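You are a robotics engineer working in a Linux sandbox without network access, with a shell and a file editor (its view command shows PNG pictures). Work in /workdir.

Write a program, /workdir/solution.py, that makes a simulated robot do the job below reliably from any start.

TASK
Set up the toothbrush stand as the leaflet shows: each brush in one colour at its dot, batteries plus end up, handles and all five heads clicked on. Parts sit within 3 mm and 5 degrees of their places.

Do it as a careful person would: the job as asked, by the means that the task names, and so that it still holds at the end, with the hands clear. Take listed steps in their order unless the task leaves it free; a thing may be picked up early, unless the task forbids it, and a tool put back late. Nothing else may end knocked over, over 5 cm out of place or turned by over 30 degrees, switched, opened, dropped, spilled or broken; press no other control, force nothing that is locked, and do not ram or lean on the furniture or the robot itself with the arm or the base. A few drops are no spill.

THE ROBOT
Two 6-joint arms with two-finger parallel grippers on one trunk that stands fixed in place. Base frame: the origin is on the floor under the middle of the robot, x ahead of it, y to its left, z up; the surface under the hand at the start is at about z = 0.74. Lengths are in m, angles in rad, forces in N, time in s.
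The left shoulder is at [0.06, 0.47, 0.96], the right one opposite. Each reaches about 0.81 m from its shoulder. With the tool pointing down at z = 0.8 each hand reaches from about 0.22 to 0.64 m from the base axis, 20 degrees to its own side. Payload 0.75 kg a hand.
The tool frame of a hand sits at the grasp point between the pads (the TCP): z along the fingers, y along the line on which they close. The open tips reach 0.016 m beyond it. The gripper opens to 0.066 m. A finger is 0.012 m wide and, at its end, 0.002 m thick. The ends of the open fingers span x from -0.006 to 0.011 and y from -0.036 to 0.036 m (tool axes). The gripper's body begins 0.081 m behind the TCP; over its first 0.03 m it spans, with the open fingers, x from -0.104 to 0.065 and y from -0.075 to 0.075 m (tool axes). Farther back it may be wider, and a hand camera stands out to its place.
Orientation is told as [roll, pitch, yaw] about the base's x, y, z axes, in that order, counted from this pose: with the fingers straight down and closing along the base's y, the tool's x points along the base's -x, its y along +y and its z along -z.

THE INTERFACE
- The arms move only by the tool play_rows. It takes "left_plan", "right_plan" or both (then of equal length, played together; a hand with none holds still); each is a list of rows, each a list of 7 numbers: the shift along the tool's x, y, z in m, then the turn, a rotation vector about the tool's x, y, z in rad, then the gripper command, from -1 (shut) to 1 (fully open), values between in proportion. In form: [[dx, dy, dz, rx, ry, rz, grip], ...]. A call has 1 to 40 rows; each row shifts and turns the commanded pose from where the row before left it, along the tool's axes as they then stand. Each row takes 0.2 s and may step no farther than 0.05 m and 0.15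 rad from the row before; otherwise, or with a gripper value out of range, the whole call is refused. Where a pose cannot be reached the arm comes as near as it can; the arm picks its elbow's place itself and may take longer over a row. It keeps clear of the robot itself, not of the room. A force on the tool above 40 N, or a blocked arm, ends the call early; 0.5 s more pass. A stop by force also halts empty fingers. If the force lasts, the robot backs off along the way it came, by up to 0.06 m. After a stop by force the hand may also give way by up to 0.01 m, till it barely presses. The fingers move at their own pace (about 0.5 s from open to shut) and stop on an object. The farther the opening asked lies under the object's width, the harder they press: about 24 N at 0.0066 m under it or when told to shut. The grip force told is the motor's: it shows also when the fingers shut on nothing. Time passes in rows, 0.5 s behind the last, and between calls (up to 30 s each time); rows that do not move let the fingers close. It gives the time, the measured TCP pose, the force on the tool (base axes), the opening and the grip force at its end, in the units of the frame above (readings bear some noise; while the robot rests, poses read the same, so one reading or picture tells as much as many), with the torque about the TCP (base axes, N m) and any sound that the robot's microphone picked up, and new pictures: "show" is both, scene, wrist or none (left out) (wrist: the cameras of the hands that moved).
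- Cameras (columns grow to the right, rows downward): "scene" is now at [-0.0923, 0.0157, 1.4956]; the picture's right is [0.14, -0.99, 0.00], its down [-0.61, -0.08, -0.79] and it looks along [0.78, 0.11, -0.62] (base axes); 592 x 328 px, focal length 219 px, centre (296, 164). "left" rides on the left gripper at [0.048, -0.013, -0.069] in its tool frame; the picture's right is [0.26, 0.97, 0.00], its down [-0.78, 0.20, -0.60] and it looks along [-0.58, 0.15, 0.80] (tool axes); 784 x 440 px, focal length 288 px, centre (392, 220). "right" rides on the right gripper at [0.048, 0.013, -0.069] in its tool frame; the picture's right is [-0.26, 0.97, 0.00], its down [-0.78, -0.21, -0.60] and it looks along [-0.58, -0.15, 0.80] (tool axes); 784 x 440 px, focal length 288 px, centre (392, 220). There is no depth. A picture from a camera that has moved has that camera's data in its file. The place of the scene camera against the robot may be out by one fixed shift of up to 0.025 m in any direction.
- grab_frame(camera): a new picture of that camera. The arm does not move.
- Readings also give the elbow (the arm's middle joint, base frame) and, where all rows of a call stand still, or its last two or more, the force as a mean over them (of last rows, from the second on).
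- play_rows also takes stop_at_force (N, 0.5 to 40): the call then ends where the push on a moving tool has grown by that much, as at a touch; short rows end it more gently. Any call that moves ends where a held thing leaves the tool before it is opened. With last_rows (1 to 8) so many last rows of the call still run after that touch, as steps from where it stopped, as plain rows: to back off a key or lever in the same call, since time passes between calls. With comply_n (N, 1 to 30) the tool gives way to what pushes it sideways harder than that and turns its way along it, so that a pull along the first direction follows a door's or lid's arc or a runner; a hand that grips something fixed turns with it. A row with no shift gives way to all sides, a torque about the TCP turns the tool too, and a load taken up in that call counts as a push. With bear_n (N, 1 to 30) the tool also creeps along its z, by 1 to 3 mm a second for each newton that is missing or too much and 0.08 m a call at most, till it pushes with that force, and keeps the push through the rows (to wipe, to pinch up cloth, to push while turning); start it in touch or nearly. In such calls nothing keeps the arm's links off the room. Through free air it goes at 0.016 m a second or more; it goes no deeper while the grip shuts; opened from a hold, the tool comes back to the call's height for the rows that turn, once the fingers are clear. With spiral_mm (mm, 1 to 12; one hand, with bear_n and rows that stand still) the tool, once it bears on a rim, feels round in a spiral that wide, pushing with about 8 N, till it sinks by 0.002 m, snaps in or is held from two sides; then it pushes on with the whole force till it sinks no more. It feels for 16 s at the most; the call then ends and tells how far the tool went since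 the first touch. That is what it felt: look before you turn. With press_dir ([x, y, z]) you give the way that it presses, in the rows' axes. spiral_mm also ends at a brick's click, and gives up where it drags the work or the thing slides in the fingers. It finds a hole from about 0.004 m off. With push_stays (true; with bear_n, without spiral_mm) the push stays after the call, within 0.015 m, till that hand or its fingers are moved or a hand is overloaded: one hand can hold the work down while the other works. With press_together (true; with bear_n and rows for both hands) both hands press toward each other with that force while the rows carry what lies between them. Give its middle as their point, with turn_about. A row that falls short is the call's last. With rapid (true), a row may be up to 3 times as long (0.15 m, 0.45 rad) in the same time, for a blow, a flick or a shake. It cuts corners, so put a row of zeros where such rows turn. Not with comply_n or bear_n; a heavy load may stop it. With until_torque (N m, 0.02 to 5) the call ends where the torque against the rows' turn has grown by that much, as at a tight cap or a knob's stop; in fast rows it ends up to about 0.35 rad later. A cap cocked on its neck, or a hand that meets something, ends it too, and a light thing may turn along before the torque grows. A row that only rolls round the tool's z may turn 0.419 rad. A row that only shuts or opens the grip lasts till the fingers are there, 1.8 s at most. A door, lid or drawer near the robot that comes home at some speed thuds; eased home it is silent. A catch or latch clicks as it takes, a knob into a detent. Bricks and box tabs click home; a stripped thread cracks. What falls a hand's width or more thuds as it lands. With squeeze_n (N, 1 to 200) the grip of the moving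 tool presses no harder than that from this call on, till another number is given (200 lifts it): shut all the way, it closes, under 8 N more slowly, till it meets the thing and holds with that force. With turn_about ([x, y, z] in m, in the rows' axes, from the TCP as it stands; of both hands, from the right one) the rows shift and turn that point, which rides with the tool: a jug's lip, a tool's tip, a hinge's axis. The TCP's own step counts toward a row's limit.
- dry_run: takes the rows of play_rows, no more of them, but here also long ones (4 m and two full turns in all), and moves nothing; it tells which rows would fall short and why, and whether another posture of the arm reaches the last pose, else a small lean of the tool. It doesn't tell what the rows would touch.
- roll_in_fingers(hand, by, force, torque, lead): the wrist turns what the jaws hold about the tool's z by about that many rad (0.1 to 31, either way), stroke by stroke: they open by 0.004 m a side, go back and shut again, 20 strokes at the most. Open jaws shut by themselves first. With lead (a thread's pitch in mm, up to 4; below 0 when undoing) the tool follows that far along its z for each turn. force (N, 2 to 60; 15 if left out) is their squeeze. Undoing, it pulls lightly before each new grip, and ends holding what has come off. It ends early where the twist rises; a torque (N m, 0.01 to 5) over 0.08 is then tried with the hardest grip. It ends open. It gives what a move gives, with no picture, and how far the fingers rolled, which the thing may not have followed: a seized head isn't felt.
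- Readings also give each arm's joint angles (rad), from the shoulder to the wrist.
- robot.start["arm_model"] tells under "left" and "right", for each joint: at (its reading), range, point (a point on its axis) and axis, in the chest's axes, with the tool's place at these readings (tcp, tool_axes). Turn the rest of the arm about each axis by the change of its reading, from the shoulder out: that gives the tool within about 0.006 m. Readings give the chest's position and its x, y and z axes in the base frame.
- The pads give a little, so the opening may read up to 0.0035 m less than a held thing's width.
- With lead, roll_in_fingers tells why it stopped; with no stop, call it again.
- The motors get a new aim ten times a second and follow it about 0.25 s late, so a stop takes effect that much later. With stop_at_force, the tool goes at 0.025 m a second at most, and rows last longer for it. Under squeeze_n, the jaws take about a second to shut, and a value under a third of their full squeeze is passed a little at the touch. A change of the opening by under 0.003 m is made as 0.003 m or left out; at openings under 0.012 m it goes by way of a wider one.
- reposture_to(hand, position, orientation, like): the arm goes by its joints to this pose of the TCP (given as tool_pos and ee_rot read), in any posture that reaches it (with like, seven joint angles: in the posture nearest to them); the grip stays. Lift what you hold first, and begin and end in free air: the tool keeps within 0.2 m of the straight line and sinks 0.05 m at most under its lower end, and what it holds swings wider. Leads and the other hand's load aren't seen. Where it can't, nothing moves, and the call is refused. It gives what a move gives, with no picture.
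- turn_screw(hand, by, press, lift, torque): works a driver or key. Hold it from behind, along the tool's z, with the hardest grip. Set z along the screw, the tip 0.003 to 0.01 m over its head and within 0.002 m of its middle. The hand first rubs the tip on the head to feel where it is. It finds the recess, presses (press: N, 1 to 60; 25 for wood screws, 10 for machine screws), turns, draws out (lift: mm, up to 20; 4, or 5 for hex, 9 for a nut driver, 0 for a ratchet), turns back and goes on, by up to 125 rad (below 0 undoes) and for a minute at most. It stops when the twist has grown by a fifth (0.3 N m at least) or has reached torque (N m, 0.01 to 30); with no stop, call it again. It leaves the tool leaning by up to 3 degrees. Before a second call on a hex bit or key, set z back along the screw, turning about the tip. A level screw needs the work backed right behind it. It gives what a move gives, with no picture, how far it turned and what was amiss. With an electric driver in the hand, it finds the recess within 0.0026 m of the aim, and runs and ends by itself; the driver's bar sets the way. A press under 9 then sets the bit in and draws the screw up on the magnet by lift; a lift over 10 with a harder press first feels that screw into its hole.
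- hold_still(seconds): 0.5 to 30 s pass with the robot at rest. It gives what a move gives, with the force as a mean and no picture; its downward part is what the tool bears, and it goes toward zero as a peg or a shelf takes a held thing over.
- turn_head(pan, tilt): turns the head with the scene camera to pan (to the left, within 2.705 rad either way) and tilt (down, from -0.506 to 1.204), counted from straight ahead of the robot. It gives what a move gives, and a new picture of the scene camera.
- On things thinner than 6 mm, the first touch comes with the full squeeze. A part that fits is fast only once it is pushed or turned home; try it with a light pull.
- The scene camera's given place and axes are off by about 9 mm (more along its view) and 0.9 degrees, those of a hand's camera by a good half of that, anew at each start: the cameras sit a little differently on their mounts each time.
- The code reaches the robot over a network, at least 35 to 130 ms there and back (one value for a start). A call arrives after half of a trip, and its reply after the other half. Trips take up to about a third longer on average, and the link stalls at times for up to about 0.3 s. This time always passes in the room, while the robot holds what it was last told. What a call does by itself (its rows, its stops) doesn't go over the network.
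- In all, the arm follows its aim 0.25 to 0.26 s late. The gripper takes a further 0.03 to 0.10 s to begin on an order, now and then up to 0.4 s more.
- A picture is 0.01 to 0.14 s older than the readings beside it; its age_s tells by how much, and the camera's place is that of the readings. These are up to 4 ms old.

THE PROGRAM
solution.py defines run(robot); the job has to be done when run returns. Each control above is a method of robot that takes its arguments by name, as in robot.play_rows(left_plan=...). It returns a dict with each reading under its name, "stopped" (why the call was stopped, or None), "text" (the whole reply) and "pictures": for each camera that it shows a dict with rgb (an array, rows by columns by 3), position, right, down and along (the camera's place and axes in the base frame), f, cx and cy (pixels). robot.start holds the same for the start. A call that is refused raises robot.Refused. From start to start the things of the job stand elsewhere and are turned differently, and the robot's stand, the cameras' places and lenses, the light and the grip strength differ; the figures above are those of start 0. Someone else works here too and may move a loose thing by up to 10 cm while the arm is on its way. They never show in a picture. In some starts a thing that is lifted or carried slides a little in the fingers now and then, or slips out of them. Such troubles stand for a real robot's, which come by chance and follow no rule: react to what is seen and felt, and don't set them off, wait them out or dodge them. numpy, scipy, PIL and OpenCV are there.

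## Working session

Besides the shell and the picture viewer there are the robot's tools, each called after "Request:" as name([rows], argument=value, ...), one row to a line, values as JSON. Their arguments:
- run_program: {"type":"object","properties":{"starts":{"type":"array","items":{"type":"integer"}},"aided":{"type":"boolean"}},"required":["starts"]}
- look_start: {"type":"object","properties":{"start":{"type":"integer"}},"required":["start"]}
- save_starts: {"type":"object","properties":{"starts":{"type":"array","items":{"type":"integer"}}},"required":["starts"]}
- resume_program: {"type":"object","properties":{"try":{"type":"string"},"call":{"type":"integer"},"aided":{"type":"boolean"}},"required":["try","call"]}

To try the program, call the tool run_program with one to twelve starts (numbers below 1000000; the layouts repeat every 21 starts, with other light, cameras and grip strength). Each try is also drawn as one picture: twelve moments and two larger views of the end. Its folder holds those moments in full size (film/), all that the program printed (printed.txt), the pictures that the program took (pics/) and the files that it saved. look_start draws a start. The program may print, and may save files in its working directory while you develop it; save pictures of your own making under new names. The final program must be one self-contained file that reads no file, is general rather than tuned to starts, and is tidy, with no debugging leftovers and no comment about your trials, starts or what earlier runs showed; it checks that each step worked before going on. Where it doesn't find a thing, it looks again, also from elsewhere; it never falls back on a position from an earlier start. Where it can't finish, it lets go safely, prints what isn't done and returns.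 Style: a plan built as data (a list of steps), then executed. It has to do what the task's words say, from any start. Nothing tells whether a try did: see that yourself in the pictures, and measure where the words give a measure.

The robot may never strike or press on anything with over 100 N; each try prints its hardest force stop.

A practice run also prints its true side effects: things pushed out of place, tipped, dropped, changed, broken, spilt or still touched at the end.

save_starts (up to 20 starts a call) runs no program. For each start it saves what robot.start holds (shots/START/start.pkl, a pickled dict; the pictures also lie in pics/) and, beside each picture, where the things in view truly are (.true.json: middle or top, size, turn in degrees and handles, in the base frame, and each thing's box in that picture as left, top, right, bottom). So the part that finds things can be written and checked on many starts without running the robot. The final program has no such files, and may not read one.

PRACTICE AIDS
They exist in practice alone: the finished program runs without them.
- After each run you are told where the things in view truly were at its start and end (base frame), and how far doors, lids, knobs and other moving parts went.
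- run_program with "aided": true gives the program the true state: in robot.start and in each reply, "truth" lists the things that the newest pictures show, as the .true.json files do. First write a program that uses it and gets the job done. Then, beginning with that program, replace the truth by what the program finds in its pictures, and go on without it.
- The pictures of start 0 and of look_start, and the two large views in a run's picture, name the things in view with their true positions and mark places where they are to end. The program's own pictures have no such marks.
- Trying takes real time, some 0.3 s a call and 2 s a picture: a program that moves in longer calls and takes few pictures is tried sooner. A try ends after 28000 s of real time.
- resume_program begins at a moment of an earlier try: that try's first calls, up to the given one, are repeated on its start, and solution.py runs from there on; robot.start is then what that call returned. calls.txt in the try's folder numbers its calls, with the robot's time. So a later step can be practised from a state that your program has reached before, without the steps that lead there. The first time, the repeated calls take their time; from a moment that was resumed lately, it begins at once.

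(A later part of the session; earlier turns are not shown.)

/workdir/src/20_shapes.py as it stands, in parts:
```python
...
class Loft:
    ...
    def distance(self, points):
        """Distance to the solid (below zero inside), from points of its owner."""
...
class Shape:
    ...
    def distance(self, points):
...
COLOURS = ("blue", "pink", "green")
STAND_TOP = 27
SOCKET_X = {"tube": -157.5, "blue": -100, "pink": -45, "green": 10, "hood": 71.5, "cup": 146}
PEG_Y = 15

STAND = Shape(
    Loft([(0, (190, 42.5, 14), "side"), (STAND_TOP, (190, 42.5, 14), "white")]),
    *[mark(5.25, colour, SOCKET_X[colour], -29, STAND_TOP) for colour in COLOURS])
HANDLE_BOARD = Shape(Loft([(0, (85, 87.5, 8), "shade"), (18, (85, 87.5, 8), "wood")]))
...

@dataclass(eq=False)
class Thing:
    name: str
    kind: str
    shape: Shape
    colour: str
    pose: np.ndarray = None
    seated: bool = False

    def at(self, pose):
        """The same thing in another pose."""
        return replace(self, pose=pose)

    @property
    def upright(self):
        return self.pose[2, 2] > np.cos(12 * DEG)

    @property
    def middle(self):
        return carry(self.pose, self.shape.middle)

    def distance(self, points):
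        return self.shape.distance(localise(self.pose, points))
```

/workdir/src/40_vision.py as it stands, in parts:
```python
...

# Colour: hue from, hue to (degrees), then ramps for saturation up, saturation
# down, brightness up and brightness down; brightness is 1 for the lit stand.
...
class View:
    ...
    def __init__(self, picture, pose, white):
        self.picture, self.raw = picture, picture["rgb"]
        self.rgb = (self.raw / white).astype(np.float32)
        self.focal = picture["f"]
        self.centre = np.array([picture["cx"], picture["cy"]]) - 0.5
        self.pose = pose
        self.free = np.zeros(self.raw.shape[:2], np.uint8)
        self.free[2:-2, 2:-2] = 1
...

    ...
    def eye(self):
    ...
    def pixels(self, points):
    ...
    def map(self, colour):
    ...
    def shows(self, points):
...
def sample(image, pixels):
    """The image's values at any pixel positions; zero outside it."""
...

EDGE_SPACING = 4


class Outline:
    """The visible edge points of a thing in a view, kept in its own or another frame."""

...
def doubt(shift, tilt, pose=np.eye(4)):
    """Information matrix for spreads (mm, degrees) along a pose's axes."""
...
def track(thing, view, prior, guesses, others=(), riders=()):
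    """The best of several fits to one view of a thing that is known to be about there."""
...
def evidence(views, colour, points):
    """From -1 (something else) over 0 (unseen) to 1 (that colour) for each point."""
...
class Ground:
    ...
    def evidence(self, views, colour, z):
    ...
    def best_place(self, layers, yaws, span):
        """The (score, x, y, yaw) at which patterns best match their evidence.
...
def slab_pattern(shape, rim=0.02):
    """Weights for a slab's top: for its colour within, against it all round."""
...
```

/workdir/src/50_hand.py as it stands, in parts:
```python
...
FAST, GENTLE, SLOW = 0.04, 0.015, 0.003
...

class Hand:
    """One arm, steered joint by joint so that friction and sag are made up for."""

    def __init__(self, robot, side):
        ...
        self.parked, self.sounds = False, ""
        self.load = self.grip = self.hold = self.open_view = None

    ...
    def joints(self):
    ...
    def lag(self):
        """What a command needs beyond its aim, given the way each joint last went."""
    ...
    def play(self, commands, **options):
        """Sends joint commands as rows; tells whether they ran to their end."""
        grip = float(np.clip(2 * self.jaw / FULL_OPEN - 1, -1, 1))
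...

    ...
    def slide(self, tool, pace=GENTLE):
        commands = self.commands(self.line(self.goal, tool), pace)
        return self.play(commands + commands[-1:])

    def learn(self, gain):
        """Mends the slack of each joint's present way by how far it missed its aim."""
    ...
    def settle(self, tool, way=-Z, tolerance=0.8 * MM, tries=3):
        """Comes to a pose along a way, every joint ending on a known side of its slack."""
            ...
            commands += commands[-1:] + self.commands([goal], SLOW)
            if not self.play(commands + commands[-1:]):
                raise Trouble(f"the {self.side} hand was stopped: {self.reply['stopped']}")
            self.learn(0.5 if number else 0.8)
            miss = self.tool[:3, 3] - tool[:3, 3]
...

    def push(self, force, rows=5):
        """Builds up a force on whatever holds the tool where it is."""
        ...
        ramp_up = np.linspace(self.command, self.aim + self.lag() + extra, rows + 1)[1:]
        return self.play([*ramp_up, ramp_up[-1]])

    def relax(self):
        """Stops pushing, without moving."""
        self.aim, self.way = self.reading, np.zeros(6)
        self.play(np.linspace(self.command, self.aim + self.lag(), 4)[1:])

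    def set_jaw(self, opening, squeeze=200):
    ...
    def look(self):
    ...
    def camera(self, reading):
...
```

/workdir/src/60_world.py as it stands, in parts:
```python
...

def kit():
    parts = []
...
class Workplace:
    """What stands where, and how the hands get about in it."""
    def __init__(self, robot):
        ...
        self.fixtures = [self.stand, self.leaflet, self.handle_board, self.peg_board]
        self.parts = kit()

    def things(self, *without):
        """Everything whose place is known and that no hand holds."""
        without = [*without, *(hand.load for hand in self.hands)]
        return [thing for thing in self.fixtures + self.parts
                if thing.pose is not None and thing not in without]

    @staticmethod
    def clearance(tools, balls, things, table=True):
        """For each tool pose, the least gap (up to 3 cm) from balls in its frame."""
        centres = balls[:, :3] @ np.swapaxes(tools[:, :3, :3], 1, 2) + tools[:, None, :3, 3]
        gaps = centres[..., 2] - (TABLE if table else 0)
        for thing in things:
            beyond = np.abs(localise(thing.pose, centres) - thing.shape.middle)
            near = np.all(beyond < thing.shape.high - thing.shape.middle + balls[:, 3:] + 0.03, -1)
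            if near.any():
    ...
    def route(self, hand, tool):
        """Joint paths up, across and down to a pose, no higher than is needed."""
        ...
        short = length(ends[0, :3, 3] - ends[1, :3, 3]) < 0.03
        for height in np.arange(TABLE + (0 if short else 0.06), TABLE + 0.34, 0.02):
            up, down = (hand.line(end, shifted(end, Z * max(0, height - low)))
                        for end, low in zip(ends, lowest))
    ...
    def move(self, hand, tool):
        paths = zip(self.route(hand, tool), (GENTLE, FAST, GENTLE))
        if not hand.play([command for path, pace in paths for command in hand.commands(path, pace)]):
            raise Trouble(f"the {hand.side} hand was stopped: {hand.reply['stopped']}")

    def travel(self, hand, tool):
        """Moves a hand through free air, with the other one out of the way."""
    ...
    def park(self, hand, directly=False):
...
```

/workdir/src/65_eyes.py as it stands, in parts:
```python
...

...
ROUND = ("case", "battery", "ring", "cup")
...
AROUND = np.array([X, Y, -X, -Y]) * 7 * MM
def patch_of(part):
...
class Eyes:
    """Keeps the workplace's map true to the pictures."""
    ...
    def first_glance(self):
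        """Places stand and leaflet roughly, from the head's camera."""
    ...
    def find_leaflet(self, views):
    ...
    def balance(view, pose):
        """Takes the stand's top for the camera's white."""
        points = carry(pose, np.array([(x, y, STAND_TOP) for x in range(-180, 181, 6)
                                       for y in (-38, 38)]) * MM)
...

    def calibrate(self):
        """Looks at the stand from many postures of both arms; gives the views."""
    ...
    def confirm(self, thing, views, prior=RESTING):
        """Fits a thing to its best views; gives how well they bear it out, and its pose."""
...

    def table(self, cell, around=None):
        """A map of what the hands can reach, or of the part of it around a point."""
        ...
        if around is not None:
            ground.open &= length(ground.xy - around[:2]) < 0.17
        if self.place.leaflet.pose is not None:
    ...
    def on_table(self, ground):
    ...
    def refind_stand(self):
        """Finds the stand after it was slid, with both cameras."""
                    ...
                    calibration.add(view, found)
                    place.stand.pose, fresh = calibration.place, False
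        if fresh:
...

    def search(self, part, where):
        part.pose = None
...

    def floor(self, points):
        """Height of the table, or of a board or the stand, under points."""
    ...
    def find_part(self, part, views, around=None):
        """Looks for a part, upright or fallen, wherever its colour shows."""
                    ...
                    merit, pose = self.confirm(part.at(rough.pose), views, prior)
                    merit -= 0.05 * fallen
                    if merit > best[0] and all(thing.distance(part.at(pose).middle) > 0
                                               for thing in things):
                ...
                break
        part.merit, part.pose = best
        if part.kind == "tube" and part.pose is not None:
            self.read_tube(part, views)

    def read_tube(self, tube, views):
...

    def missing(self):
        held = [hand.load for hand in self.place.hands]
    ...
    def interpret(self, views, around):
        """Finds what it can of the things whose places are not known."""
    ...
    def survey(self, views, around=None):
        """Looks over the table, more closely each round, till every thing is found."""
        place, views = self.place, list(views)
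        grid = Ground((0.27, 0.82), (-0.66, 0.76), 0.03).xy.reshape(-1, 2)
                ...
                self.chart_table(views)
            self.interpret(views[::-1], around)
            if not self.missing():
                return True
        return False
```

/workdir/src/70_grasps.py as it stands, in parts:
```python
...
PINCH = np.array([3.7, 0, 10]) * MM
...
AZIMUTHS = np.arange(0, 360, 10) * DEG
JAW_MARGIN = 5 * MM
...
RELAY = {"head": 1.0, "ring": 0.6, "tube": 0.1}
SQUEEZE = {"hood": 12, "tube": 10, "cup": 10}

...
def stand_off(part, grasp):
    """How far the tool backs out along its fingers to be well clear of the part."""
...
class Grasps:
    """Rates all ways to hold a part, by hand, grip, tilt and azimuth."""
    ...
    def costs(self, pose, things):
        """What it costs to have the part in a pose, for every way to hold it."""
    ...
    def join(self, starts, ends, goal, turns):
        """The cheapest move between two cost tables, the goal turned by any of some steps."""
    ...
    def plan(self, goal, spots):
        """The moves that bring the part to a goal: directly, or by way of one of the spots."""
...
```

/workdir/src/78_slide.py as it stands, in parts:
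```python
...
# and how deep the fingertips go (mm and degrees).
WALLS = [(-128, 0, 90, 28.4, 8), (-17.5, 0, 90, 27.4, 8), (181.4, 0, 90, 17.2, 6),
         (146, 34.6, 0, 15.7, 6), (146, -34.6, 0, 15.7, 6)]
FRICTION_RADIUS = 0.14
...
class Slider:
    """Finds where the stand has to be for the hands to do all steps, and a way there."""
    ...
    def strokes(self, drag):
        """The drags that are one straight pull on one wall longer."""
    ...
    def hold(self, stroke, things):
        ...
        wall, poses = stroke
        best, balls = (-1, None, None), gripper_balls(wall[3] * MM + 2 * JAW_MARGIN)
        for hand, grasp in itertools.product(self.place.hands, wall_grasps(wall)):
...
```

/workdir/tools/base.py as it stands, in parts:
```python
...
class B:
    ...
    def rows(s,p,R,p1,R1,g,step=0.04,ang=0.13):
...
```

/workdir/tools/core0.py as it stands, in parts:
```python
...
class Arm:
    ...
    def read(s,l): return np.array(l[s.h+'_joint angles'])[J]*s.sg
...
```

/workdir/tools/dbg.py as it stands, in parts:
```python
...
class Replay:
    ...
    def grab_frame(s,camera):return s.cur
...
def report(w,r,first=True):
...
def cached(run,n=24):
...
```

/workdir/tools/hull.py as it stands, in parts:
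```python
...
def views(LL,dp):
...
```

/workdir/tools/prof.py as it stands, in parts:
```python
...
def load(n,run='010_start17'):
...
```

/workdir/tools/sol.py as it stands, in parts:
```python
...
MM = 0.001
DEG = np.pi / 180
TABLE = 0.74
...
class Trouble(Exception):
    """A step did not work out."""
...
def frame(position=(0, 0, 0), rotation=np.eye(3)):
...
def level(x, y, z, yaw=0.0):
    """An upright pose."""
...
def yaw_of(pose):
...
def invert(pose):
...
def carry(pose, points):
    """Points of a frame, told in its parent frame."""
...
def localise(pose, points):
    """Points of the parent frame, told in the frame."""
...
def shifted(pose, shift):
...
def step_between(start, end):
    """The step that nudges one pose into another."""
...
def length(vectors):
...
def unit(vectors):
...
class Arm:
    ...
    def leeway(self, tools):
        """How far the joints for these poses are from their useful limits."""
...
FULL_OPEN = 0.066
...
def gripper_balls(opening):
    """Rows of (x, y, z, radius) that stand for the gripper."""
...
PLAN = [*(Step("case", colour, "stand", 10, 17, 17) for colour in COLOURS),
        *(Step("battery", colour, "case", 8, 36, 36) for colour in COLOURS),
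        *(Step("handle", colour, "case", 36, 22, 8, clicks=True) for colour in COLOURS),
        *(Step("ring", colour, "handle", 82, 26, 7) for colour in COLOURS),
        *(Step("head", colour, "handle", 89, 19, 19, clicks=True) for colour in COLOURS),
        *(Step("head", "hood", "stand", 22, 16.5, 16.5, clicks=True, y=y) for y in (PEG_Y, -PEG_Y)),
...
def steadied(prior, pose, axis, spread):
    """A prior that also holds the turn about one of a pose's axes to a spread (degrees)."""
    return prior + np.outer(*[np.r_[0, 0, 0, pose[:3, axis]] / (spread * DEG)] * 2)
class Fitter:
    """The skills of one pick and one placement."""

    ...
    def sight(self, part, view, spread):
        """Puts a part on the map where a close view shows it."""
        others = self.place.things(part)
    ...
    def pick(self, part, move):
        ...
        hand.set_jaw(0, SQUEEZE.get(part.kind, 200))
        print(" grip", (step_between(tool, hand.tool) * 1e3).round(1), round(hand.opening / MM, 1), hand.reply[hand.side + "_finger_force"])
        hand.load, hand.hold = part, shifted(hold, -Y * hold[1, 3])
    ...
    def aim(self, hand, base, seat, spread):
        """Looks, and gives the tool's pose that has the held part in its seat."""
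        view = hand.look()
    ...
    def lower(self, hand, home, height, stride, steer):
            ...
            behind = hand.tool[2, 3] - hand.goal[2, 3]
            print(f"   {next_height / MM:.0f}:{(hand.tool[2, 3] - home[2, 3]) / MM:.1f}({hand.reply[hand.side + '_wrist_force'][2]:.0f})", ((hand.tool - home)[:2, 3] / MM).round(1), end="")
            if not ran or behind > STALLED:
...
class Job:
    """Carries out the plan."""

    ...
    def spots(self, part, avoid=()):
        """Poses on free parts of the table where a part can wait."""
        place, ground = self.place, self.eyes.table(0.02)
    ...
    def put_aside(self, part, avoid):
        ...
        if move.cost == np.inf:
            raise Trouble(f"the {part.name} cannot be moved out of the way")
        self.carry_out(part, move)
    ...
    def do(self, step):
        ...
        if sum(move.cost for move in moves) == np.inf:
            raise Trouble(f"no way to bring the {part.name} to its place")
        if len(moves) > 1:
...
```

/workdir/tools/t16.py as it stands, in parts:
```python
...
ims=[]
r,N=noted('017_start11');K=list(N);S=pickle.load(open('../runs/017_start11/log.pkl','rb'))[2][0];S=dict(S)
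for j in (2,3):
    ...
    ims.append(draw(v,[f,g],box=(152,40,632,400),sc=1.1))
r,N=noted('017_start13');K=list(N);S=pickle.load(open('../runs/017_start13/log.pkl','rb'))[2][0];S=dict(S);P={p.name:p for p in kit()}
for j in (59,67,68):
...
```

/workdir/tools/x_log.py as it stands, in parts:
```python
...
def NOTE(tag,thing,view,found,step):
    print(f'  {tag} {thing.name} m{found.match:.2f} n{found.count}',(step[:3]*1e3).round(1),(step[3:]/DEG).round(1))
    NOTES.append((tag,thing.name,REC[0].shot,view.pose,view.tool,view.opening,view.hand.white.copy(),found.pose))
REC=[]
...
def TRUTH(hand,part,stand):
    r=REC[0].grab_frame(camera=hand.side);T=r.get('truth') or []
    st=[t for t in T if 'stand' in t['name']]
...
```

View /workdir/view/a.png

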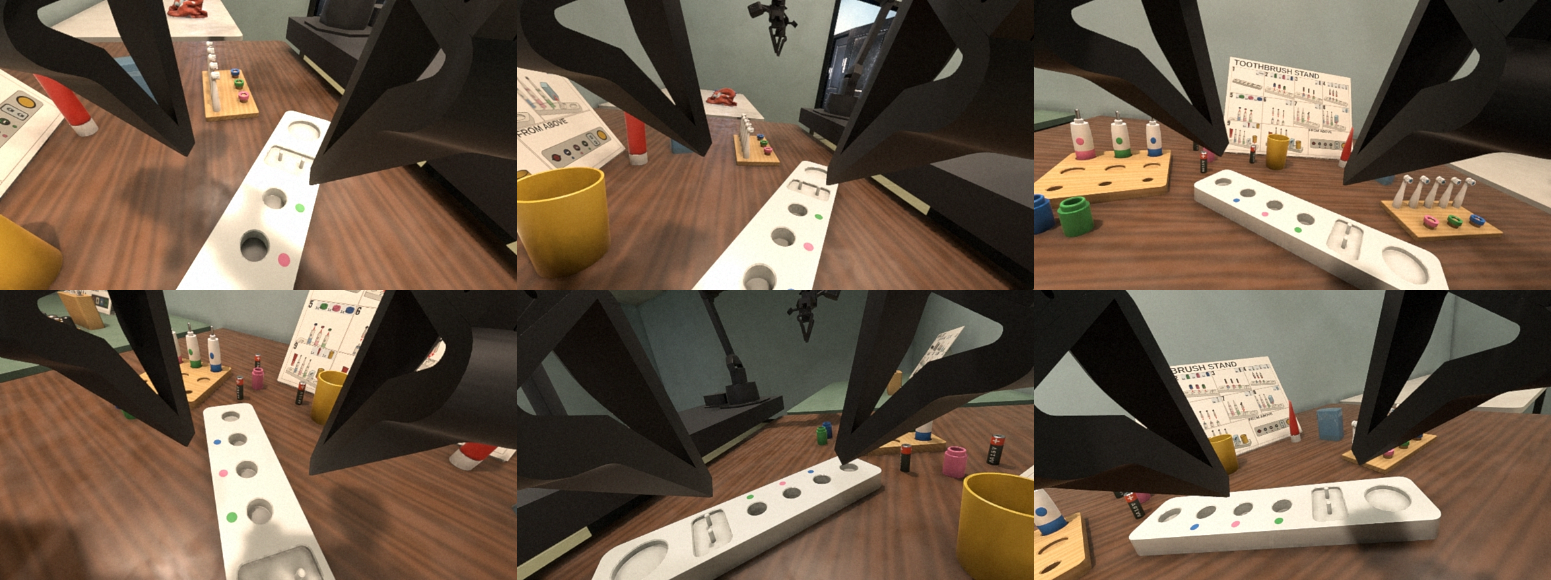

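```bash
cd /workdir; python - <<'E'
def sub(p,a,b,count=1):
    s=open(p).read();assert a in s,(p,a);open(p,'w').write(s.replace(a,b,count))
def between(p,a,b,new):
    s=open(p).read();i=s.index(a);j=s.index(b,i) if b else len(s);open(p,'w').write(s[:i]+new+s[j:])
sub('src/40_vision.py','''        self.rgb = (self.raw / white).astype(np.float32)
''','''        rgb = (self.raw / white).astype(np.float32)
        self.rgb = np.where(self.raw < CLIPPED, rgb, rgb.max(-1, keepdims=True))
''')
sub('src/40_vision.py','''EDGE_SPACING = 4


class Outline''','''class Outline''')
sub('src/40_vision.py','''# Colour: hue from''','''CLIPPED = 250
EDGE_SPACING = 4
# Colour: hue from''')
between('src/65_eyes.py','''        points = carry(pose, np.array([(x, y, STAND_TOP)''','''    def calibrate''','''        points = carry(pose, np.array([(x, y, STAND_TOP) for x in range(-180, 181, 3)
                                       for y in range(-39, 40, 3)]) * MM)
        rgb = sample(view.raw, view.pixels(points[view.shows(points)])).astype(float)
        lit = rgb[(rgb.max(1) < CLIPPED) & (rgb.min(1) > 0.45 * np.median(rgb))]
        if len(lit) > 60:
            tint = np.median(lit / lit.mean(1, keepdims=True), axis=0)
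            brightness = np.percentile((rgb / tint).max(1), 70)
            view.hand.white += 0.5 * (tint * brightness - view.hand.white)

''')
sub('src/20_shapes.py','''    seated: bool = False
''','''    carrier: "Thing" = None
    seat: np.ndarray = None
''')
sub('src/20_shapes.py','''@dataclass(eq=False)
class Thing:
''','''@dataclass(eq=False)
class Thing:
    """A thing on the map; one that rides on a board or the stand has a seat on it."""
''')
sub('src/20_shapes.py','''    @property
    def upright(self):''','''    @property
    def seated(self):
        return self.carrier is not None and self.carrier.kind == "stand"

    @property
    def upright(self):''')
sub('src/20_shapes.py','''PEG_Y = 15
''','''PEG_Y = 15
HANDLE_HOLES = [level(x * MM, 57.5 * MM, 6 * MM) for x in (-56, 0, 56)]
HEAD_PEGS = [level(x * MM, 28 * MM, 12 * MM) for x in (-80, -40, 0, 40, 80)]
RING_POSTS = [level(x * MM, -28 * MM, 20 * MM) for x in (-56, 0, 56)]
''')
between('src/65_eyes.py','HANDLE_HOLES =','ROUND =','')
sub('src/60_world.py','''        self.parts = kit()
''','''        self.parts = kit()
        for part in self.parts:
            part.carrier = {"handle": self.handle_board, "ring": self.peg_board,
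                            "head": self.peg_board}.get(part.kind)
        for head, peg in zip(self.parts[-len(HEAD_PEGS):], HEAD_PEGS):
            head.seat = peg

    def riders(self, carrier):
        return [part for part in self.parts if part.carrier is carrier and part.seat is not None]

    def put(self, thing, pose):
        """Puts a thing on the map, with all that rides on it."""
        thing.pose = pose
        for rider in self.riders(thing):
            rider.pose = None if pose is None else pose @ rider.seat
''')
between('src/60_world.py','''        for height in np.arange(''','''            up, down =''','''        for height in np.arange(TABLE + (0 if short else CRUISE), TABLE + 0.34, 0.02):
''')
sub('src/60_world.py','''def kit():''','''CRUISE = 0.135


def kit():''')
sub('src/60_world.py','''        paths = zip(self.route(hand, tool), (GENTLE, FAST, GENTLE))
        if not hand.play([command for path, pace in paths for command in hand.commands(path, pace)]):
            raise Trouble(f"the {hand.side} hand was stopped: {hand.reply['stopped']}")
''','''        paths = zip(self.route(hand, tool), (GENTLE, FAST, GENTLE))
        hand.play([command for path, pace in paths for command in hand.commands(path, pace)])
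''')
# hands: a stop is an exception
p='src/50_hand.py'
sub(p,'''"""Sends joint commands as rows; tells whether they ran to their end."""''','''"""Sends joint commands as rows."""''')
sub(p,'''                return False
        return True
''','''                raise Stopped(f"the {self.side} hand was stopped: {self.reply['stopped']}")
''')
sub(p,'''        return self.play(commands + commands[-1:])''','''        self.play(commands + commands[-1:])''')
sub(p,'''            if not self.play(commands + commands[-1:]):
                raise Trouble(f"the {self.side} hand was stopped: {self.reply['stopped']}")
''','''            self.play(commands + commands[-1:])
''')
sub(p,'''        return self.play([*ramp_up, ramp_up[-1]])''','''        self.play([*ramp_up, ramp_up[-1]])''')
sub(p,'''    def relax(self):''','''    def haul(self, path):
        """Pulls something heavy through joint angles, adding what the arm gives."""
        commands = self.commands(path, 0.006)
        self.play(commands + commands[-1:] * 2)
        for _ in range(3):
            if length(step_between(self.tool, self.goal)[:3]) > 0.006:
                ramp_up = np.linspace(self.command, self.command + self.aim - self.reading, 9)[1:]
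                self.play([*ramp_up, ramp_up[-1]])

    def relax(self):''')
sub(p,'''        self.play(np.linspace(self.command, self.aim + self.lag(), 4)[1:])''','''        end = self.aim + self.lag()
        self.play(np.linspace(self.command, end, 4 + int(length(end - self.command) / 0.02))[1:])''')
sub(p,'''class Hand:''','''class Stopped(Trouble):
    """The robot ended a move early."""


class Hand:''')
sub(p,"self.load = self.grip = self.hold = self.open_view = None","self.load = self.grip = self.hold = self.width = self.open_view = None")
# eyes
p='src/65_eyes.py'
sub(p,'''                    place.stand.pose, fresh = calibration.place, False''','''                    place.put(place.stand, calibration.place)
                    fresh = False''')
between(p,'    def search(self, part','    def floor(','''    def search(self, thing, where):
        """Looks for a thing that is not where it was: nearby first, then everywhere."""
        if thing is self.place.stand:
            return self.refind_stand()
        thing.carrier = thing.seat = None
        self.place.put(thing, None)
        if not (self.survey([], [thing], where) or self.survey([], [thing])):
            raise Trouble(f"the {thing.name} was not found")

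    def find_board(self, board, seats, views, around):
        """Finds a board by its wood and its filled seats, and the coloured parts in those."""
        place, ground = self.place, self.table(0.004, around, 0.26)
        wood = ground.evidence(views, "wood", TABLE + board.shape.height) * ground.open
        for other in place.things(board):
            wood[other.distance(ground.at(TABLE + 0.01)) < 0] = -1
        parts = [part for part in place.parts if part.carrier is board]
        fresh = [part for part in parts if part.seat is None]

        def spots(points):
            away = np.min([length(points[..., :2] - seat[:2, 3]) for seat in seats], axis=0)
            return (away < 0.028) * 0.25 - (away < 0.012) * 1.25

        layers = [(wood, slab_pattern(board.shape))] * 2 + [(wood, spots)] * bool(fresh)
        score, x, y, yaw = ground.best_place(layers, np.arange(0, 360, 3) * DEG, 0.15)
        if score < 0.3:
            return

        def sign(part, pose):
            return evidence(views, part.colour, carry(pose, patch_of(part) + AROUND)).sum()

        def signs(pose):
            return sum(max(sign(part, pose @ seat) for seat in
                           (seats if part in fresh else [part.seat])) for part in parts)

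        pose = max((level(x, y, TABLE, yaw + quarter * np.pi / 2) for quarter in
                    range(0, 4, 1 if board is place.handle_board else 2)), key=signs)
        place.put(board, self.confirm(board.at(pose), views, doubt((3, 3, 1), (0.2, 0.2, 2)))[1])
        for part in fresh:
            seat = max(seats, key=lambda seat: sign(part, board.pose @ seat))
            part.merit = self.confirm(part.at(board.pose @ seat), views,
                                      doubt((4, 4, 1), (0.2, 0.2, 2)))[0]
            if part.merit > 0.25:
                part.seat, part.pose = seat, board.pose @ seat

''')
sub(p,'''    def table(self, cell, around=None):''','''    def table(self, cell, around=None, radius=0.17):''')
sub(p,'''length(ground.xy - around[:2]) < 0.17''','''length(ground.xy - around[:2]) < radius''')
sub(p,'''                    merit -= 0.05 * fallen
''','''                    merit -= 0.12 * (1 - pose[2, 2])
''')
sub(p,'''        part.merit, part.pose = best
''','''        part.merit, part.pose = best
        if part.pose is not None:
            part.carrier = None
''')
between(p,'    def missing(self):','        place, views = self.place, list(views)','''    def interpret(self, views, wanted, around, last_round):
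        """Finds what it can of the wanted things."""
        place = self.place
        for board, seats in ((place.handle_board, HANDLE_HOLES), (place.peg_board, RING_POSTS)):
            if any(thing.pose is None and board in (thing, thing.carrier) for thing in wanted):
                self.find_board(board, seats, views, around)
        for part in wanted:
            if part.pose is None and part in place.parts and (last_round or not part.carrier):
                self.find_part(part, views, around)

    def survey(self, views, wanted, around=None):
        """Looks over the table, more closely each round, till the wanted things are found."""
''')
sub(p,'''            self.interpret(views[::-1], around)
            if not self.missing():
''','''            self.interpret(views[::-1], wanted, around, times == 3)
            if all(thing.pose is not None for thing in wanted):
''')
sub('src/70_grasps.py','SQUEEZE =','SQUEEZE =')
sub('src/78_slide.py','''WALLS = [(-128, 0, 90, 28.4, 8), (-17.5, 0, 90, 27.4, 8), (181.4, 0, 90, 17.2, 6),
         (146, 34.6, 0, 15.7, 6), (146, -34.6, 0, 15.7, 6)]''','''WALLS = [(-128, 0, 90, 32, 8), (-17.5, 0, 90, 31, 8), (181.4, 0, 90, 18, 6),
         (146, 34.6, 0, 16.5, 6), (146, -34.6, 0, 16.5, 6)]
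WALL_MARGIN = 8 * MM''')
sub('src/78_slide.py','wall[3] * MM + 2 * JAW_MARGIN','wall[3] * MM + 2 * WALL_MARGIN')
E
cat > src/80_work.py <<'E'


# ------------------------------------------------------------ handling parts

IN_THE_FINGERS = ((2, 1, 2.5), (1.2, 4, 1.5))
HOVER = 4 * MM
STALLED = 4.5 * MM
# Offsets of the aim, in mm along the tool's x and y, for one try after another.
AIMS = [(0, 0), (0, 0), (1.2, 0), (-1.2, 0), (0, 1.2), (0, -1.2)]


class Lost(Trouble):
    """A thing is not where the map has it."""

    def __init__(self, thing, where):
        super().__init__(f"the {thing.name} is not where it was")
        self.thing, self.where = thing, where


def steadied(prior, pose, axis, spread):
    """A prior that also holds the turn about one of a pose's axes to a spread (degrees)."""
    return prior + np.outer(*[np.r_[0, 0, 0, pose[:3, axis]] / (spread * DEG)] * 2)


def straightened(pose, point):
    """The pose set upright about one of its own points."""
    straight = level(0, 0, 0, yaw_of(pose))
    return shifted(straight, carry(pose, point) - carry(straight, point))


def guesses(pose, spread, way):
    """Poses and reaches (pixels) to start fits from, for a doubt (mm) mostly along a way."""
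    return [(pose, 4), (pose, 2 * spread + 3), (pose, 4 * spread + 4),
            *((shifted(pose, unit(way) * sign * spread * MM), spread + 4) for sign in (-1, 1))]


class Fitter:
    """The skills of one pick and one placement."""

    def __init__(self, place, eyes):
        self.place, self.eyes = place, eyes
        self.drift = np.eye(4)

    def sight(self, part, view, spread):
        """Puts a part on the map where a close view shows it."""
        place, board = self.place, part.carrier
        if board and spread > 1.5:
            found = track(board, view, doubt(spread, (0.4, 0.4, 2)),
                          guesses(board.pose, spread, view.eye - part.middle),
                          place.things(board), place.riders(board))
            NOTE("board", board, view, found, step_between(board.pose, found.pose))
            if found.match < 0.4:
                raise Lost(board, board.middle)
            place.put(board, straightened(found.pose, part.seat[:3, 3]))
            spread = 1.2
        prior = doubt(spread, (0.7, 0.7, 0.1 if board else 6) if part.upright else 4)
        found = track(part, view, prior, guesses(part.pose, spread, view.eye - part.middle),
                      place.things(part))
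        NOTE("pre", part, view, found, step_between(part.pose, found.pose))
        if found.merit(part) < 0.33 or found.count < 15:
            raise Lost(part, part.middle)
        pose = found.pose
        if part.kind in ROUND:
            pose = pose @ level(0, 0, 0, yaw_of(invert(pose) @ part.pose))
        part.pose = straightened(pose, part.shape.middle) if part.upright else pose

    def reach_for(self, part, move):
        """Brings the open fingers round a part, steering by camera."""
        place, hand = self.place, move.hand
        back = frame(-Z * stand_off(part, move.grasp))
        hand.jaw = FULL_OPEN
        place.travel(hand, part.pose @ move.grasp @ back @ frame(-Z * 0.01))
        for spread in (6, 2, 2):
            tool, expected = part.pose @ move.grasp, part.middle
            hand.settle(tool @ back, tool[:3, 2], tries=1)
            self.sight(part, hand.look(), spread)
            if length(part.middle - expected) < 4 * MM:
                break
        hand.set_jaw(move.width + 2 * JAW_MARGIN)
        hand.slide(part.pose @ move.grasp @ frame(-Z * 0.01), 0.008)
        for _ in range(3):
            tool = part.pose @ move.grasp
            hand.settle(tool, tool[:3, 2], MM)
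            self.sight(part, hand.look(), 1.5)
            miss = localise(hand.tool, (part.pose @ move.grasp)[:3, 3])
            print(" at", miss / MM)
            if np.all(np.abs(miss) < np.array([1.6, 2, 2]) * MM):
                return
        raise Trouble(f"the fingers did not get round the {part.name}")

    def pick(self, part, move):
        hand = move.hand
        self.reach_for(part, move)
        hold, before = invert(hand.tool) @ part.pose, hand.tool
        hand.set_jaw(0, SQUEEZE.get(part.kind, 200))
        print(" grip", (step_between(before, hand.tool) * 1e3).round(1), round(hand.opening / MM, 1), hand.reply[hand.side + "_finger_force"])
        if not (0.25 if part.kind == "tube" else 0.7) < hand.opening / move.width < 1.25:
            hand.set_jaw(move.width + 2 * JAW_MARGIN)
            raise Trouble(f"the fingers missed the {part.name}")
        hand.load, hand.width = part, hand.opening
        hand.grip = hand.hold = shifted(hold, -Y * hold[1, 3])
        part.carrier = part.seat = None
        hand.slide(shifted(hand.goal, Z * 0.02), SLOW)
        print(" lift", hand.reply[hand.side + "_wrist_force"], step_between(hand.goal, hand.tool)[:3] / MM)
        hand.slide(shifted(hand.goal, Z * 0.02))
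        if self.see_load(hand, hand.look(), 5) < 0.2:
            raise Trouble(f"the {part.name} is held badly")

    @staticmethod
    def feel_load(hand):
        if hand.opening < 0.3 * hand.width:
            part, hand.load = hand.load, None
            part.pose = None
            raise Lost(part, carry(hand.tool, PINCH))

    def see_load(self, hand, view, spread):
        """Fits the held part, which tells how it lies in the fingers; gives the fit's merit."""
        self.feel_load(hand)
        part, pose = hand.load, view.tool @ hand.grip
        lever = np.eye(6)
        lever[:3, 3:] = np.cross(np.eye(3), pose[:3, 3] - carry(view.tool, PINCH)).T
        prior = lever.T @ doubt(*IN_THE_FINGERS, view.tool) @ lever
        if part.kind in ("handle", "head"):
            prior = steadied(prior, pose, 2, 0.1)
        found = track(part.at(pose), view, prior, guesses(view.tool @ hand.hold, spread, Z))
        NOTE("held", part, view, found, step_between(hand.hold, invert(view.tool) @ found.pose))
        if found.match > 0.25:
            hand.hold = invert(view.tool) @ found.pose
        return found.match

    def see_stand(self, view, spread, more=()):
        """Notes by how much a view shows the stand off the map."""
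        place = self.place
        stand = place.stand.at(self.drift @ place.stand.pose)
        others = [thing.at(self.drift @ thing.pose) for thing in place.things(place.stand)]
        found = track(stand, view, doubt(spread, 0.4), guesses(stand.pose, spread, Z),
                      [*others, *more])
        NOTE("stand", stand, view, found, step_between(stand.pose, found.pose))
        if found.match < 0.4 and found.count > 40:
            raise Lost(place.stand, stand.middle)
        self.drift = found.pose @ invert(place.stand.pose)

    def see_seated(self, view, part, spread, more=()):
        """Fits a part on the stand, in a view for which the stand's drift is known."""
        others = [thing.at(self.drift @ thing.pose) for thing in self.place.things(part)]
        trial = part.at(self.drift @ part.pose)
        found = track(trial, view, doubt(spread, (0.7, 0.7, 0.1)),
                      guesses(trial.pose, max(spread), Z), [*others, *more])
        NOTE("base", part, view, found, step_between(trial.pose, found.pose))
        return found

    def aim(self, hand, base, seat, spread):
        """Looks, and gives the tool's pose that has the held part in its seat."""
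        view = hand.look()
        self.see_load(hand, view, spread)
        held = hand.load.at(view.tool @ hand.hold)
        self.see_stand(view, spread, [held])
        target = (self.drift @ base.pose if base is self.place.stand
                  else self.see_seated(view, base, (1, 1, 0.4), [held]).pose) @ seat
        if held.kind in ROUND:
            target = target @ level(0, 0, 0, yaw_of(invert(target) @ held.pose))
        miss = step_between(held.pose, target)
        print(" miss", (miss[:3] / MM).round(2), (miss[3:] / DEG).round(1))
        return target @ invert(hand.hold)

    @staticmethod
    def lower(hand, home, height, stride, steer):
        """Goes down a tool pose's upright line to a height, or till it stalls."""
        while hand.goal[2, 3] > home[2, 3] + height + 0.1 * MM:
            next_height = max(height, hand.goal[2, 3] - home[2, 3] - stride)
            hand.slide(shifted(home, Z * next_height), SLOW)
            behind = hand.tool[2, 3] - hand.goal[2, 3]
            print(f"   {next_height / MM:.0f}:{(hand.tool[2, 3] - home[2, 3]) / MM:.1f}({hand.reply[hand.side + '_wrist_force'][2]:.0f})", ((hand.tool - home)[:2, 3] / MM).round(1), end="")
            if behind > STALLED:
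                return False
            if steer and behind < 0.5 * STALLED:
                hand.learn(0.5)
        return True

    def line_up(self, hand, base, seat, home, height, offset):
        """Holds the part at a height over its seat, till two looks agree on the way in."""
        for _ in range(4):
            before = home
            hand.settle(shifted(home, Z * height + offset), tolerance=0.5 * MM, tries=4)
            home = self.aim(hand, base, seat, 2)
            change = step_between(before, home)
            if length(change[:2]) < 0.7 * MM and length(change[3:]) < 1.5 * DEG:
                break
        return home

    def press(self, hand, home, forces, enough):
        """Pushes down harder and harder, till a click or a low enough height."""
        hand.sounds = ""
        for force in forces:
            if "snap" in hand.sounds or hand.tool[2, 3] - home[2, 3] < enough:
                break
            try:
                hand.push(-Z * force)
            except Stopped:
                break
            print("   push", force, round((hand.tool[2, 3] - home[2, 3]) / MM, 1), hand.reply[hand.side + "_wrist_force"], hand.sounds)
        hand.relax()

    def go_in(self, hand, base, seat, home, step, offset):
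        """Takes the lined-up part down into its seat; tells whether it got home."""
        depth, entry = step.depth * MM, step.entry * MM
        if depth > entry:
            if not self.lower(hand, shifted(home, offset), entry + HOVER,
                              max(0.005, (depth - entry) / 4), True):
                return False
            home = self.aim(hand, base, seat, 1.5)
        hand.sounds = ""
        if self.lower(hand, shifted(home, offset), entry, 0.003, True):
            self.lower(hand, shifted(home, offset), -0.005, 0.004, False)
        print(hand.sounds)
        clicked, height = "snap" in hand.sounds, hand.tool[2, 3] - home[2, 3]
        if height > max(entry - 3 * MM, 2.5 * MM):
            home = self.aim(hand, base, seat, 1.5)
            foot, target = ((tool @ hand.hold)[:2, 3] for tool in (hand.tool, home))
            if length(foot - target) < 1.5 * MM:
                self.press(hand, home, (6, 10), entry - 4 * MM)
            if hand.tool[2, 3] - home[2, 3] > entry - 4 * MM:
                return False
        if not clicked:
            self.press(hand, home, (8, 14, 20, 25, 29), -0.01 if step.clicks else 1.5 * MM)
            clicked = "snap" in hand.sounds
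        hand.relax()
        home = self.aim(hand, base, seat, 2)
        return clicked if step.clicks else hand.tool[2, 3] - home[2, 3] < 2.5 * MM

    def insert(self, hand, base, step, goal):
        """Steers the held part over its seat and takes it in, trying again where it jams."""
        seat, hover = invert(base.pose) @ goal, step.depth * MM + HOVER
        home, self.drift = goal @ invert(hand.hold), np.eye(4)
        self.place.travel(hand, shifted(home, Z * (hover + 0.02)))
        hand.settle(shifted(home, Z * (hover + 0.012)), tolerance=3 * MM, tries=2)
        home = self.aim(hand, base, seat, 5)
        for x, y in AIMS:
            offset = home[:3, :2] @ [x, y] * [MM, MM, 0]
            home = self.line_up(hand, base, seat, home, hover, offset)
            if self.go_in(hand, base, seat, home, step, offset):
                return
            print("AGAIN")
            hand.relax()
            hand.slide(shifted(home, Z * (hover + 0.005)), SLOW)
        raise Trouble(f"the {hand.load.name} did not go in")

    def set_down(self, hand, goal):
        self.place.travel(hand, shifted(goal @ invert(hand.hold), Z * 0.025))
        self.see_load(hand, hand.look(), 4)
        home, part = goal @ invert(hand.hold), hand.load
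        hand.settle(shifted(home, Z * 0.01), tolerance=2 * MM)
        self.lower(hand, home, -0.012, 0.002, False)
        print()
        hand.relax()
        self.release(hand)
        if part.upright:
            part.pose = level(*part.pose[:3, 3], yaw_of(part.pose))

    @staticmethod
    def release(hand):
        part, back = hand.load, frame(-Z * stand_off(hand.load, invert(hand.hold)))
        part.pose, hand.load = hand.tool @ hand.hold, None
        hand.set_jaw(hand.width + 2 * JAW_MARGIN)
        hand.slide(hand.goal @ back, 0.008)

    def check(self, hand, part):
        """Makes sure that a part stayed in its seat when the fingers left it."""
        view = hand.look()
        self.see_stand(view, 2)
        found = self.see_seated(view, part, (2, 2, 2))

    def pull_stand(self, hand, grasp, wall, poses):
        """Pinches a wall of the stand and pulls it through some poses."""
        place, width = self.place, wall[3] * MM
        hand.jaw, self.drift = width + 2 * WALL_MARGIN, np.eye(4)
        place.travel(hand, shifted(poses[0] @ grasp, Z * 0.03))
        hand.settle(shifted(poses[0] @ grasp, Z * 0.02), tries=1)
        self.see_stand(hand.look(), 5)
        tool = self.drift @ poses[0] @ grasp
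        hand.settle(shifted(tool, Z * 0.012))
        if self.lower(hand, tool, 0, 0.004, True):
            hand.set_jaw(0)
        print(" pinch", hand.opening, (hand.tool - tool)[:3, 3] * 1e3)
        if abs(hand.opening - width) > 0.005:
            raise Trouble("the fingers missed the stand")
        offset = tool[:3, 3] - (poses[0] @ grasp)[:3, 3]
        try:
            hand.haul([hand.arm.joints(shifted(pose @ grasp, offset)) for pose in poses[1:]])
            print(" dragged", hand.opening, step_between(hand.goal, hand.tool) * 1e3, hand.reply[hand.side + "_wrist_force"])
        finally:
            hand.relax()
            end = hand.tool @ invert(grasp)
            place.put(place.stand, level(*end[:2, 3], TABLE, yaw_of(end)))
            hand.set_jaw(width + WALL_MARGIN)
            hand.slide(shifted(hand.goal, Z * 0.04), 0.008)
E
cat > src/90_job.py <<'E'


# ------------------------------------------------------------------- the job

class Job:
    """Carries out the plan."""

    def __init__(self, robot):
        self.place = Workplace(robot)
        self.eyes = Eyes(self.place)
        self.fitter = Fitter(self.place, self.eyes)
        self.tops, self.lost = {}, []

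    def spots(self, part, avoid=()):
        """Poses on free parts of the table where a part can wait."""
        place, ground = self.place, self.eyes.table(0.02)
        points = ground.at(TABLE)[ground.open & self.eyes.on_table(ground)]
        things = [*place.things(part), *avoid]
        room = np.min([length(points[:, :2] - thing.middle[:2]) - thing.shape.high[:2].max()
                       if thing in place.parts and thing.upright
                       else thing.distance(points + Z * 0.005) for thing in things], axis=0)
        reach = np.array([length(points[:, :2] - hand.arm.shoulder[:2]) for hand in place.hands])
        spots, room = [], room - part.shape.high[:2].max()
        for away in (reach.max(0), *np.maximum(np.abs(reach - 0.42), 0.08)):
            merit = np.where(room > 0.025, np.minimum(room, 0.1) - away, -np.inf)
            for _ in range(3):
                if merit.max() > -np.inf:
                    spots.append(level(*points[merit.argmax()]))
                    merit[length(points - spots[-1][:3, 3]) < 0.08] = -np.inf
        return spots

    def carry_out(self, part, move):
        self.fitter.pick(part, move)
        self.fitter.set_down(move.hand, move.goal)

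    def put_aside(self, part, avoid):
        grasps, things = Grasps(self.place, part), self.place.things(part)
        starts = grasps.costs(part.pose, things)
        move = min((grasps.join(starts, grasps.costs(spot, things), spot, range(len(AZIMUTHS)))
                    for spot in self.spots(part, avoid)), key=lambda move: move.cost)
        if move.cost == np.inf:
            raise Trouble(f"the {part.name} cannot be moved out of the way")
        self.carry_out(part, move)

    def put_down(self, hand):
        """Sets whatever a hand holds on a free spot: upright if it can, else as it is held."""
        place, part = self.place, hand.load
        held = frame(rotation=(hand.tool @ hand.hold)[:3, :3])
        held = shifted(held, -Z * carry(held, part.shape.skin)[:, 2].min())
        for rest in (np.eye(4), held):
            goals = np.array([spot @ level(0, 0, 0, azimuth) @ rest
                              for spot in self.spots(part) for azimuth in AZIMUTHS])
            tools = goals @ invert(hand.hold)
            gaps = place.clearance(tools, gripper_balls(hand.width + 2 * JAW_MARGIN), place.things())
            merit = np.where(gaps > 0, np.minimum(hand.arm.leeway(tools), 0.3 + gaps), 0)
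            if merit.max() > 0.03:
                break
        self.fitter.set_down(hand, goals[merit.argmax()])

    def free_hands(self):
        """After trouble: backs the hands out, puts down what they hold and parks them."""
        for hand in sorted(self.place.hands, key=lambda hand: hand.parked):
            if not hand.parked:
                hand.relax()
                hand.slide(shifted(hand.goal, Z * 0.04 if hand.load else -0.04 * hand.goal[:3, 2]),
                           0.006)
                if hand.load:
                    self.fitter.feel_load(hand)
                    self.put_down(hand)
                self.place.park(hand)

    def keep_at(self, action, *arguments):
        """Does something, tidying up and trying again when it goes wrong."""
        failures = []
        while len(failures) < 6:
            try:
                if failures:
                    self.free_hands()
                while self.lost:
                    self.eyes.search(self.lost[-1].thing, self.lost.pop().where)
                while not action(*arguments):
                    pass
                return
            except Trouble as trouble:
                print("TROUBLE", trouble)
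                failures.append(trouble)
                if isinstance(trouble, Lost):
                    self.lost.append(trouble)
        raise failures[-1]

    def slide_stand(self):
        """Makes one stroke of sliding the stand; true if none is needed."""
        place, slider = self.place, Slider(self.place)
        drag = slider.plan()
        print("drag", round(slider.cost, 1), drag.end / [1, 1, DEG], [(s[0][:2], len(s[1])) for s in drag.strokes], [t.name for t in drag.swept])
        self.strokes += 1
        if not drag.strokes or self.strokes > 8:
            return True
        lane = [place.stand.at(pose) for _, poses in drag.strokes for pose in poses]
        for part in drag.swept:
            self.put_aside(part, lane)
        _, hand, grasp = slider.hold(drag.strokes[0], place.things(place.stand))
        self.lost.append(Lost(place.stand, None))
        self.fitter.pull_stand(hand, grasp, *drag.strokes[0])
        self.eyes.search(self.lost.pop().thing, None)
        print(" found", place.stand.pose[:2, 3], yaw_of(place.stand.pose) / DEG)
        return False

    def do(self, step):
        """Brings a step's part one move nearer to its seat; true once it sits there."""
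        place, fitter = self.place, self.fitter
        base = self.tops.get((step.base, step.socket), place.stand)
        goal = base.pose @ step.seat
        parts = [part for part in place.parts if part.kind == step.kind and not part.seated
                 and (part.colour not in COLOURS or part.colour == step.socket)]
        if all(part.pose is None for part in parts):
            self.eyes.search(parts[0], None)
        plans = [(Grasps(place, part).plan(goal, []), part) for part in parts
                 if part.pose is not None]
        moves, part = min(plans, key=lambda plan: plan[0][0].cost)
        if moves[0].cost > 4:
            moves = Grasps(place, part).plan(goal, self.spots(part))
        print("STEP", step.kind, step.socket, [(m.hand.side, round(float(m.cost), 1), round(np.degrees(np.arccos(-m.grasp[2, 2]))), round(m.width / MM)) for m in moves], place.robot.calls[-1][2].get("t"), len(place.robot.calls))
        move = moves[0]
        if sum(move.cost for move in moves) == np.inf:
            raise Trouble(f"no way to bring the {part.name} to its place")
        if len(moves) > 1:
            self.carry_out(part, move)
            return False
        fitter.pick(part, move)
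        fitter.insert(move.hand, base, step, move.goal)
        fitter.release(move.hand)
        part.pose, part.carrier, part.seat = move.goal, place.stand, invert(place.stand.pose) @ move.goal
        fitter.check(move.hand, part)
        self.tops[step.kind, step.socket] = part
        TRUTH(move.hand, part, place.stand)
        return True

    def run(self):
        place, self.strokes = self.place, 0
        for hand in place.hands:
            place.park(hand, directly=True)
        self.eyes.first_glance()
        print(self.eyes.survey(self.eyes.calibrate(), place.fixtures + place.parts), [p.name for p in place.parts if p.pose is None or not p.upright])
        self.keep_at(self.slide_stand)
        for step in PLAN:
            try:
                self.keep_at(self.do, step)
            except Trouble as trouble:
                print("GAVE UP", step, trouble)
                self.free_hands()
        for hand in place.hands:
            place.park(hand)
E
cat build.py; python - <<'E'
s=open('/workdir/tools/x_log.py').read()
s=s.replace("r=REC[0].grab_frame(camera=hand.side);T=r.get('truth') or []","T=REC[0].calls[REC[0].shot][2].get('truth') or []")
s=s.replace("print(f'  {tag} {thing.name} m{found.match:.2f} n{found.count}'","print(f'  [{REC[0].shot}]{tag} {thing.name} m{found.match:.2f}/{found.merit(thing):.2f} n{found.count}'")
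open('/workdir/tools/x_log.py','w').write(s)
E
python build.py tools/x_log.py tools/x5.py; rm /tmp/cal_017*; cd tools; cat > a_.py <<'E'
from dbg import *
for run in ('017_start11','017_start13'):
    r,w,e,V=cached(run,20)
    N=min(i for _,_,i,*_ in r.extra[1]);V=[v for v,s in zip(V,r.shots) if s[3]<N];print(len(V),[h.white for h in w.hands])
    e.find_leaflet(V);e.interpret(V[::-1],w.fixtures+w.parts,None,False);print(report(w,r),[(p.name,round(float(getattr(p,'merit',0)),2)) for p in w.parts])
E
python a_.py 2>&1 | cut -c1-900
```

```text
import glob,sys
txt=''.join(open(f).read() for f in sorted(glob.glob('/workdir/src/[0-9]*.py')))
import re
txt=re.sub(r'\n{4,}','\n\n\n',txt).rstrip()+'\n'
open('/workdir/tools/sol.py','w').write(txt)
for f in sys.argv[1:]: txt+='\n\n'+open(f).read()
open('/workdir/solution.py','w').write(txt)
print(txt.count('\n'),'lines')
2283 lines
54 [array([286.08, 263.27, 229.96]), array([272.25, 257.57, 232.87])]
[] [('blue case', 0.68), ('blue handle', 0.48), ('blue ring', 0.62), ('pink case', 0.79), ('pink handle', 0.59), ('pink ring', 0.8), ('green case', 0.72), ('green handle', 0.6), ('green ring', 0.72), ('tube', 0.68), ('cup', 0.73), ('hood', 0.6), ('battery', 0.7), ('battery', 0.62), ('battery', 0.61), ('head', 0.0), ('head', 0.0), ('head', 0.0), ('head', 0.0), ('head', 0.0)]
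31 [array([213.23, 217.79, 209.32]), array([238.33, 243.27, 229.59])]
[] [('blue case', 0.88), ('blue handle', 0.63), ('blue ring', 0.81), ('pink case', 0.81), ('pink handle', 0.52), ('pink ring', 0.76), ('green case', 0.84), ('green handle', 0.7), ('green ring', 0.79), ('tube', 0.8), ('cup', 0.87), ('hood', 0.8), ('battery', 0.78), ('battery', 0.75), ('battery', 0.66), ('head', 0.0), ('head', 0.0), ('head', 0.0), ('head', 0.0), ('head', 0.0)]
```

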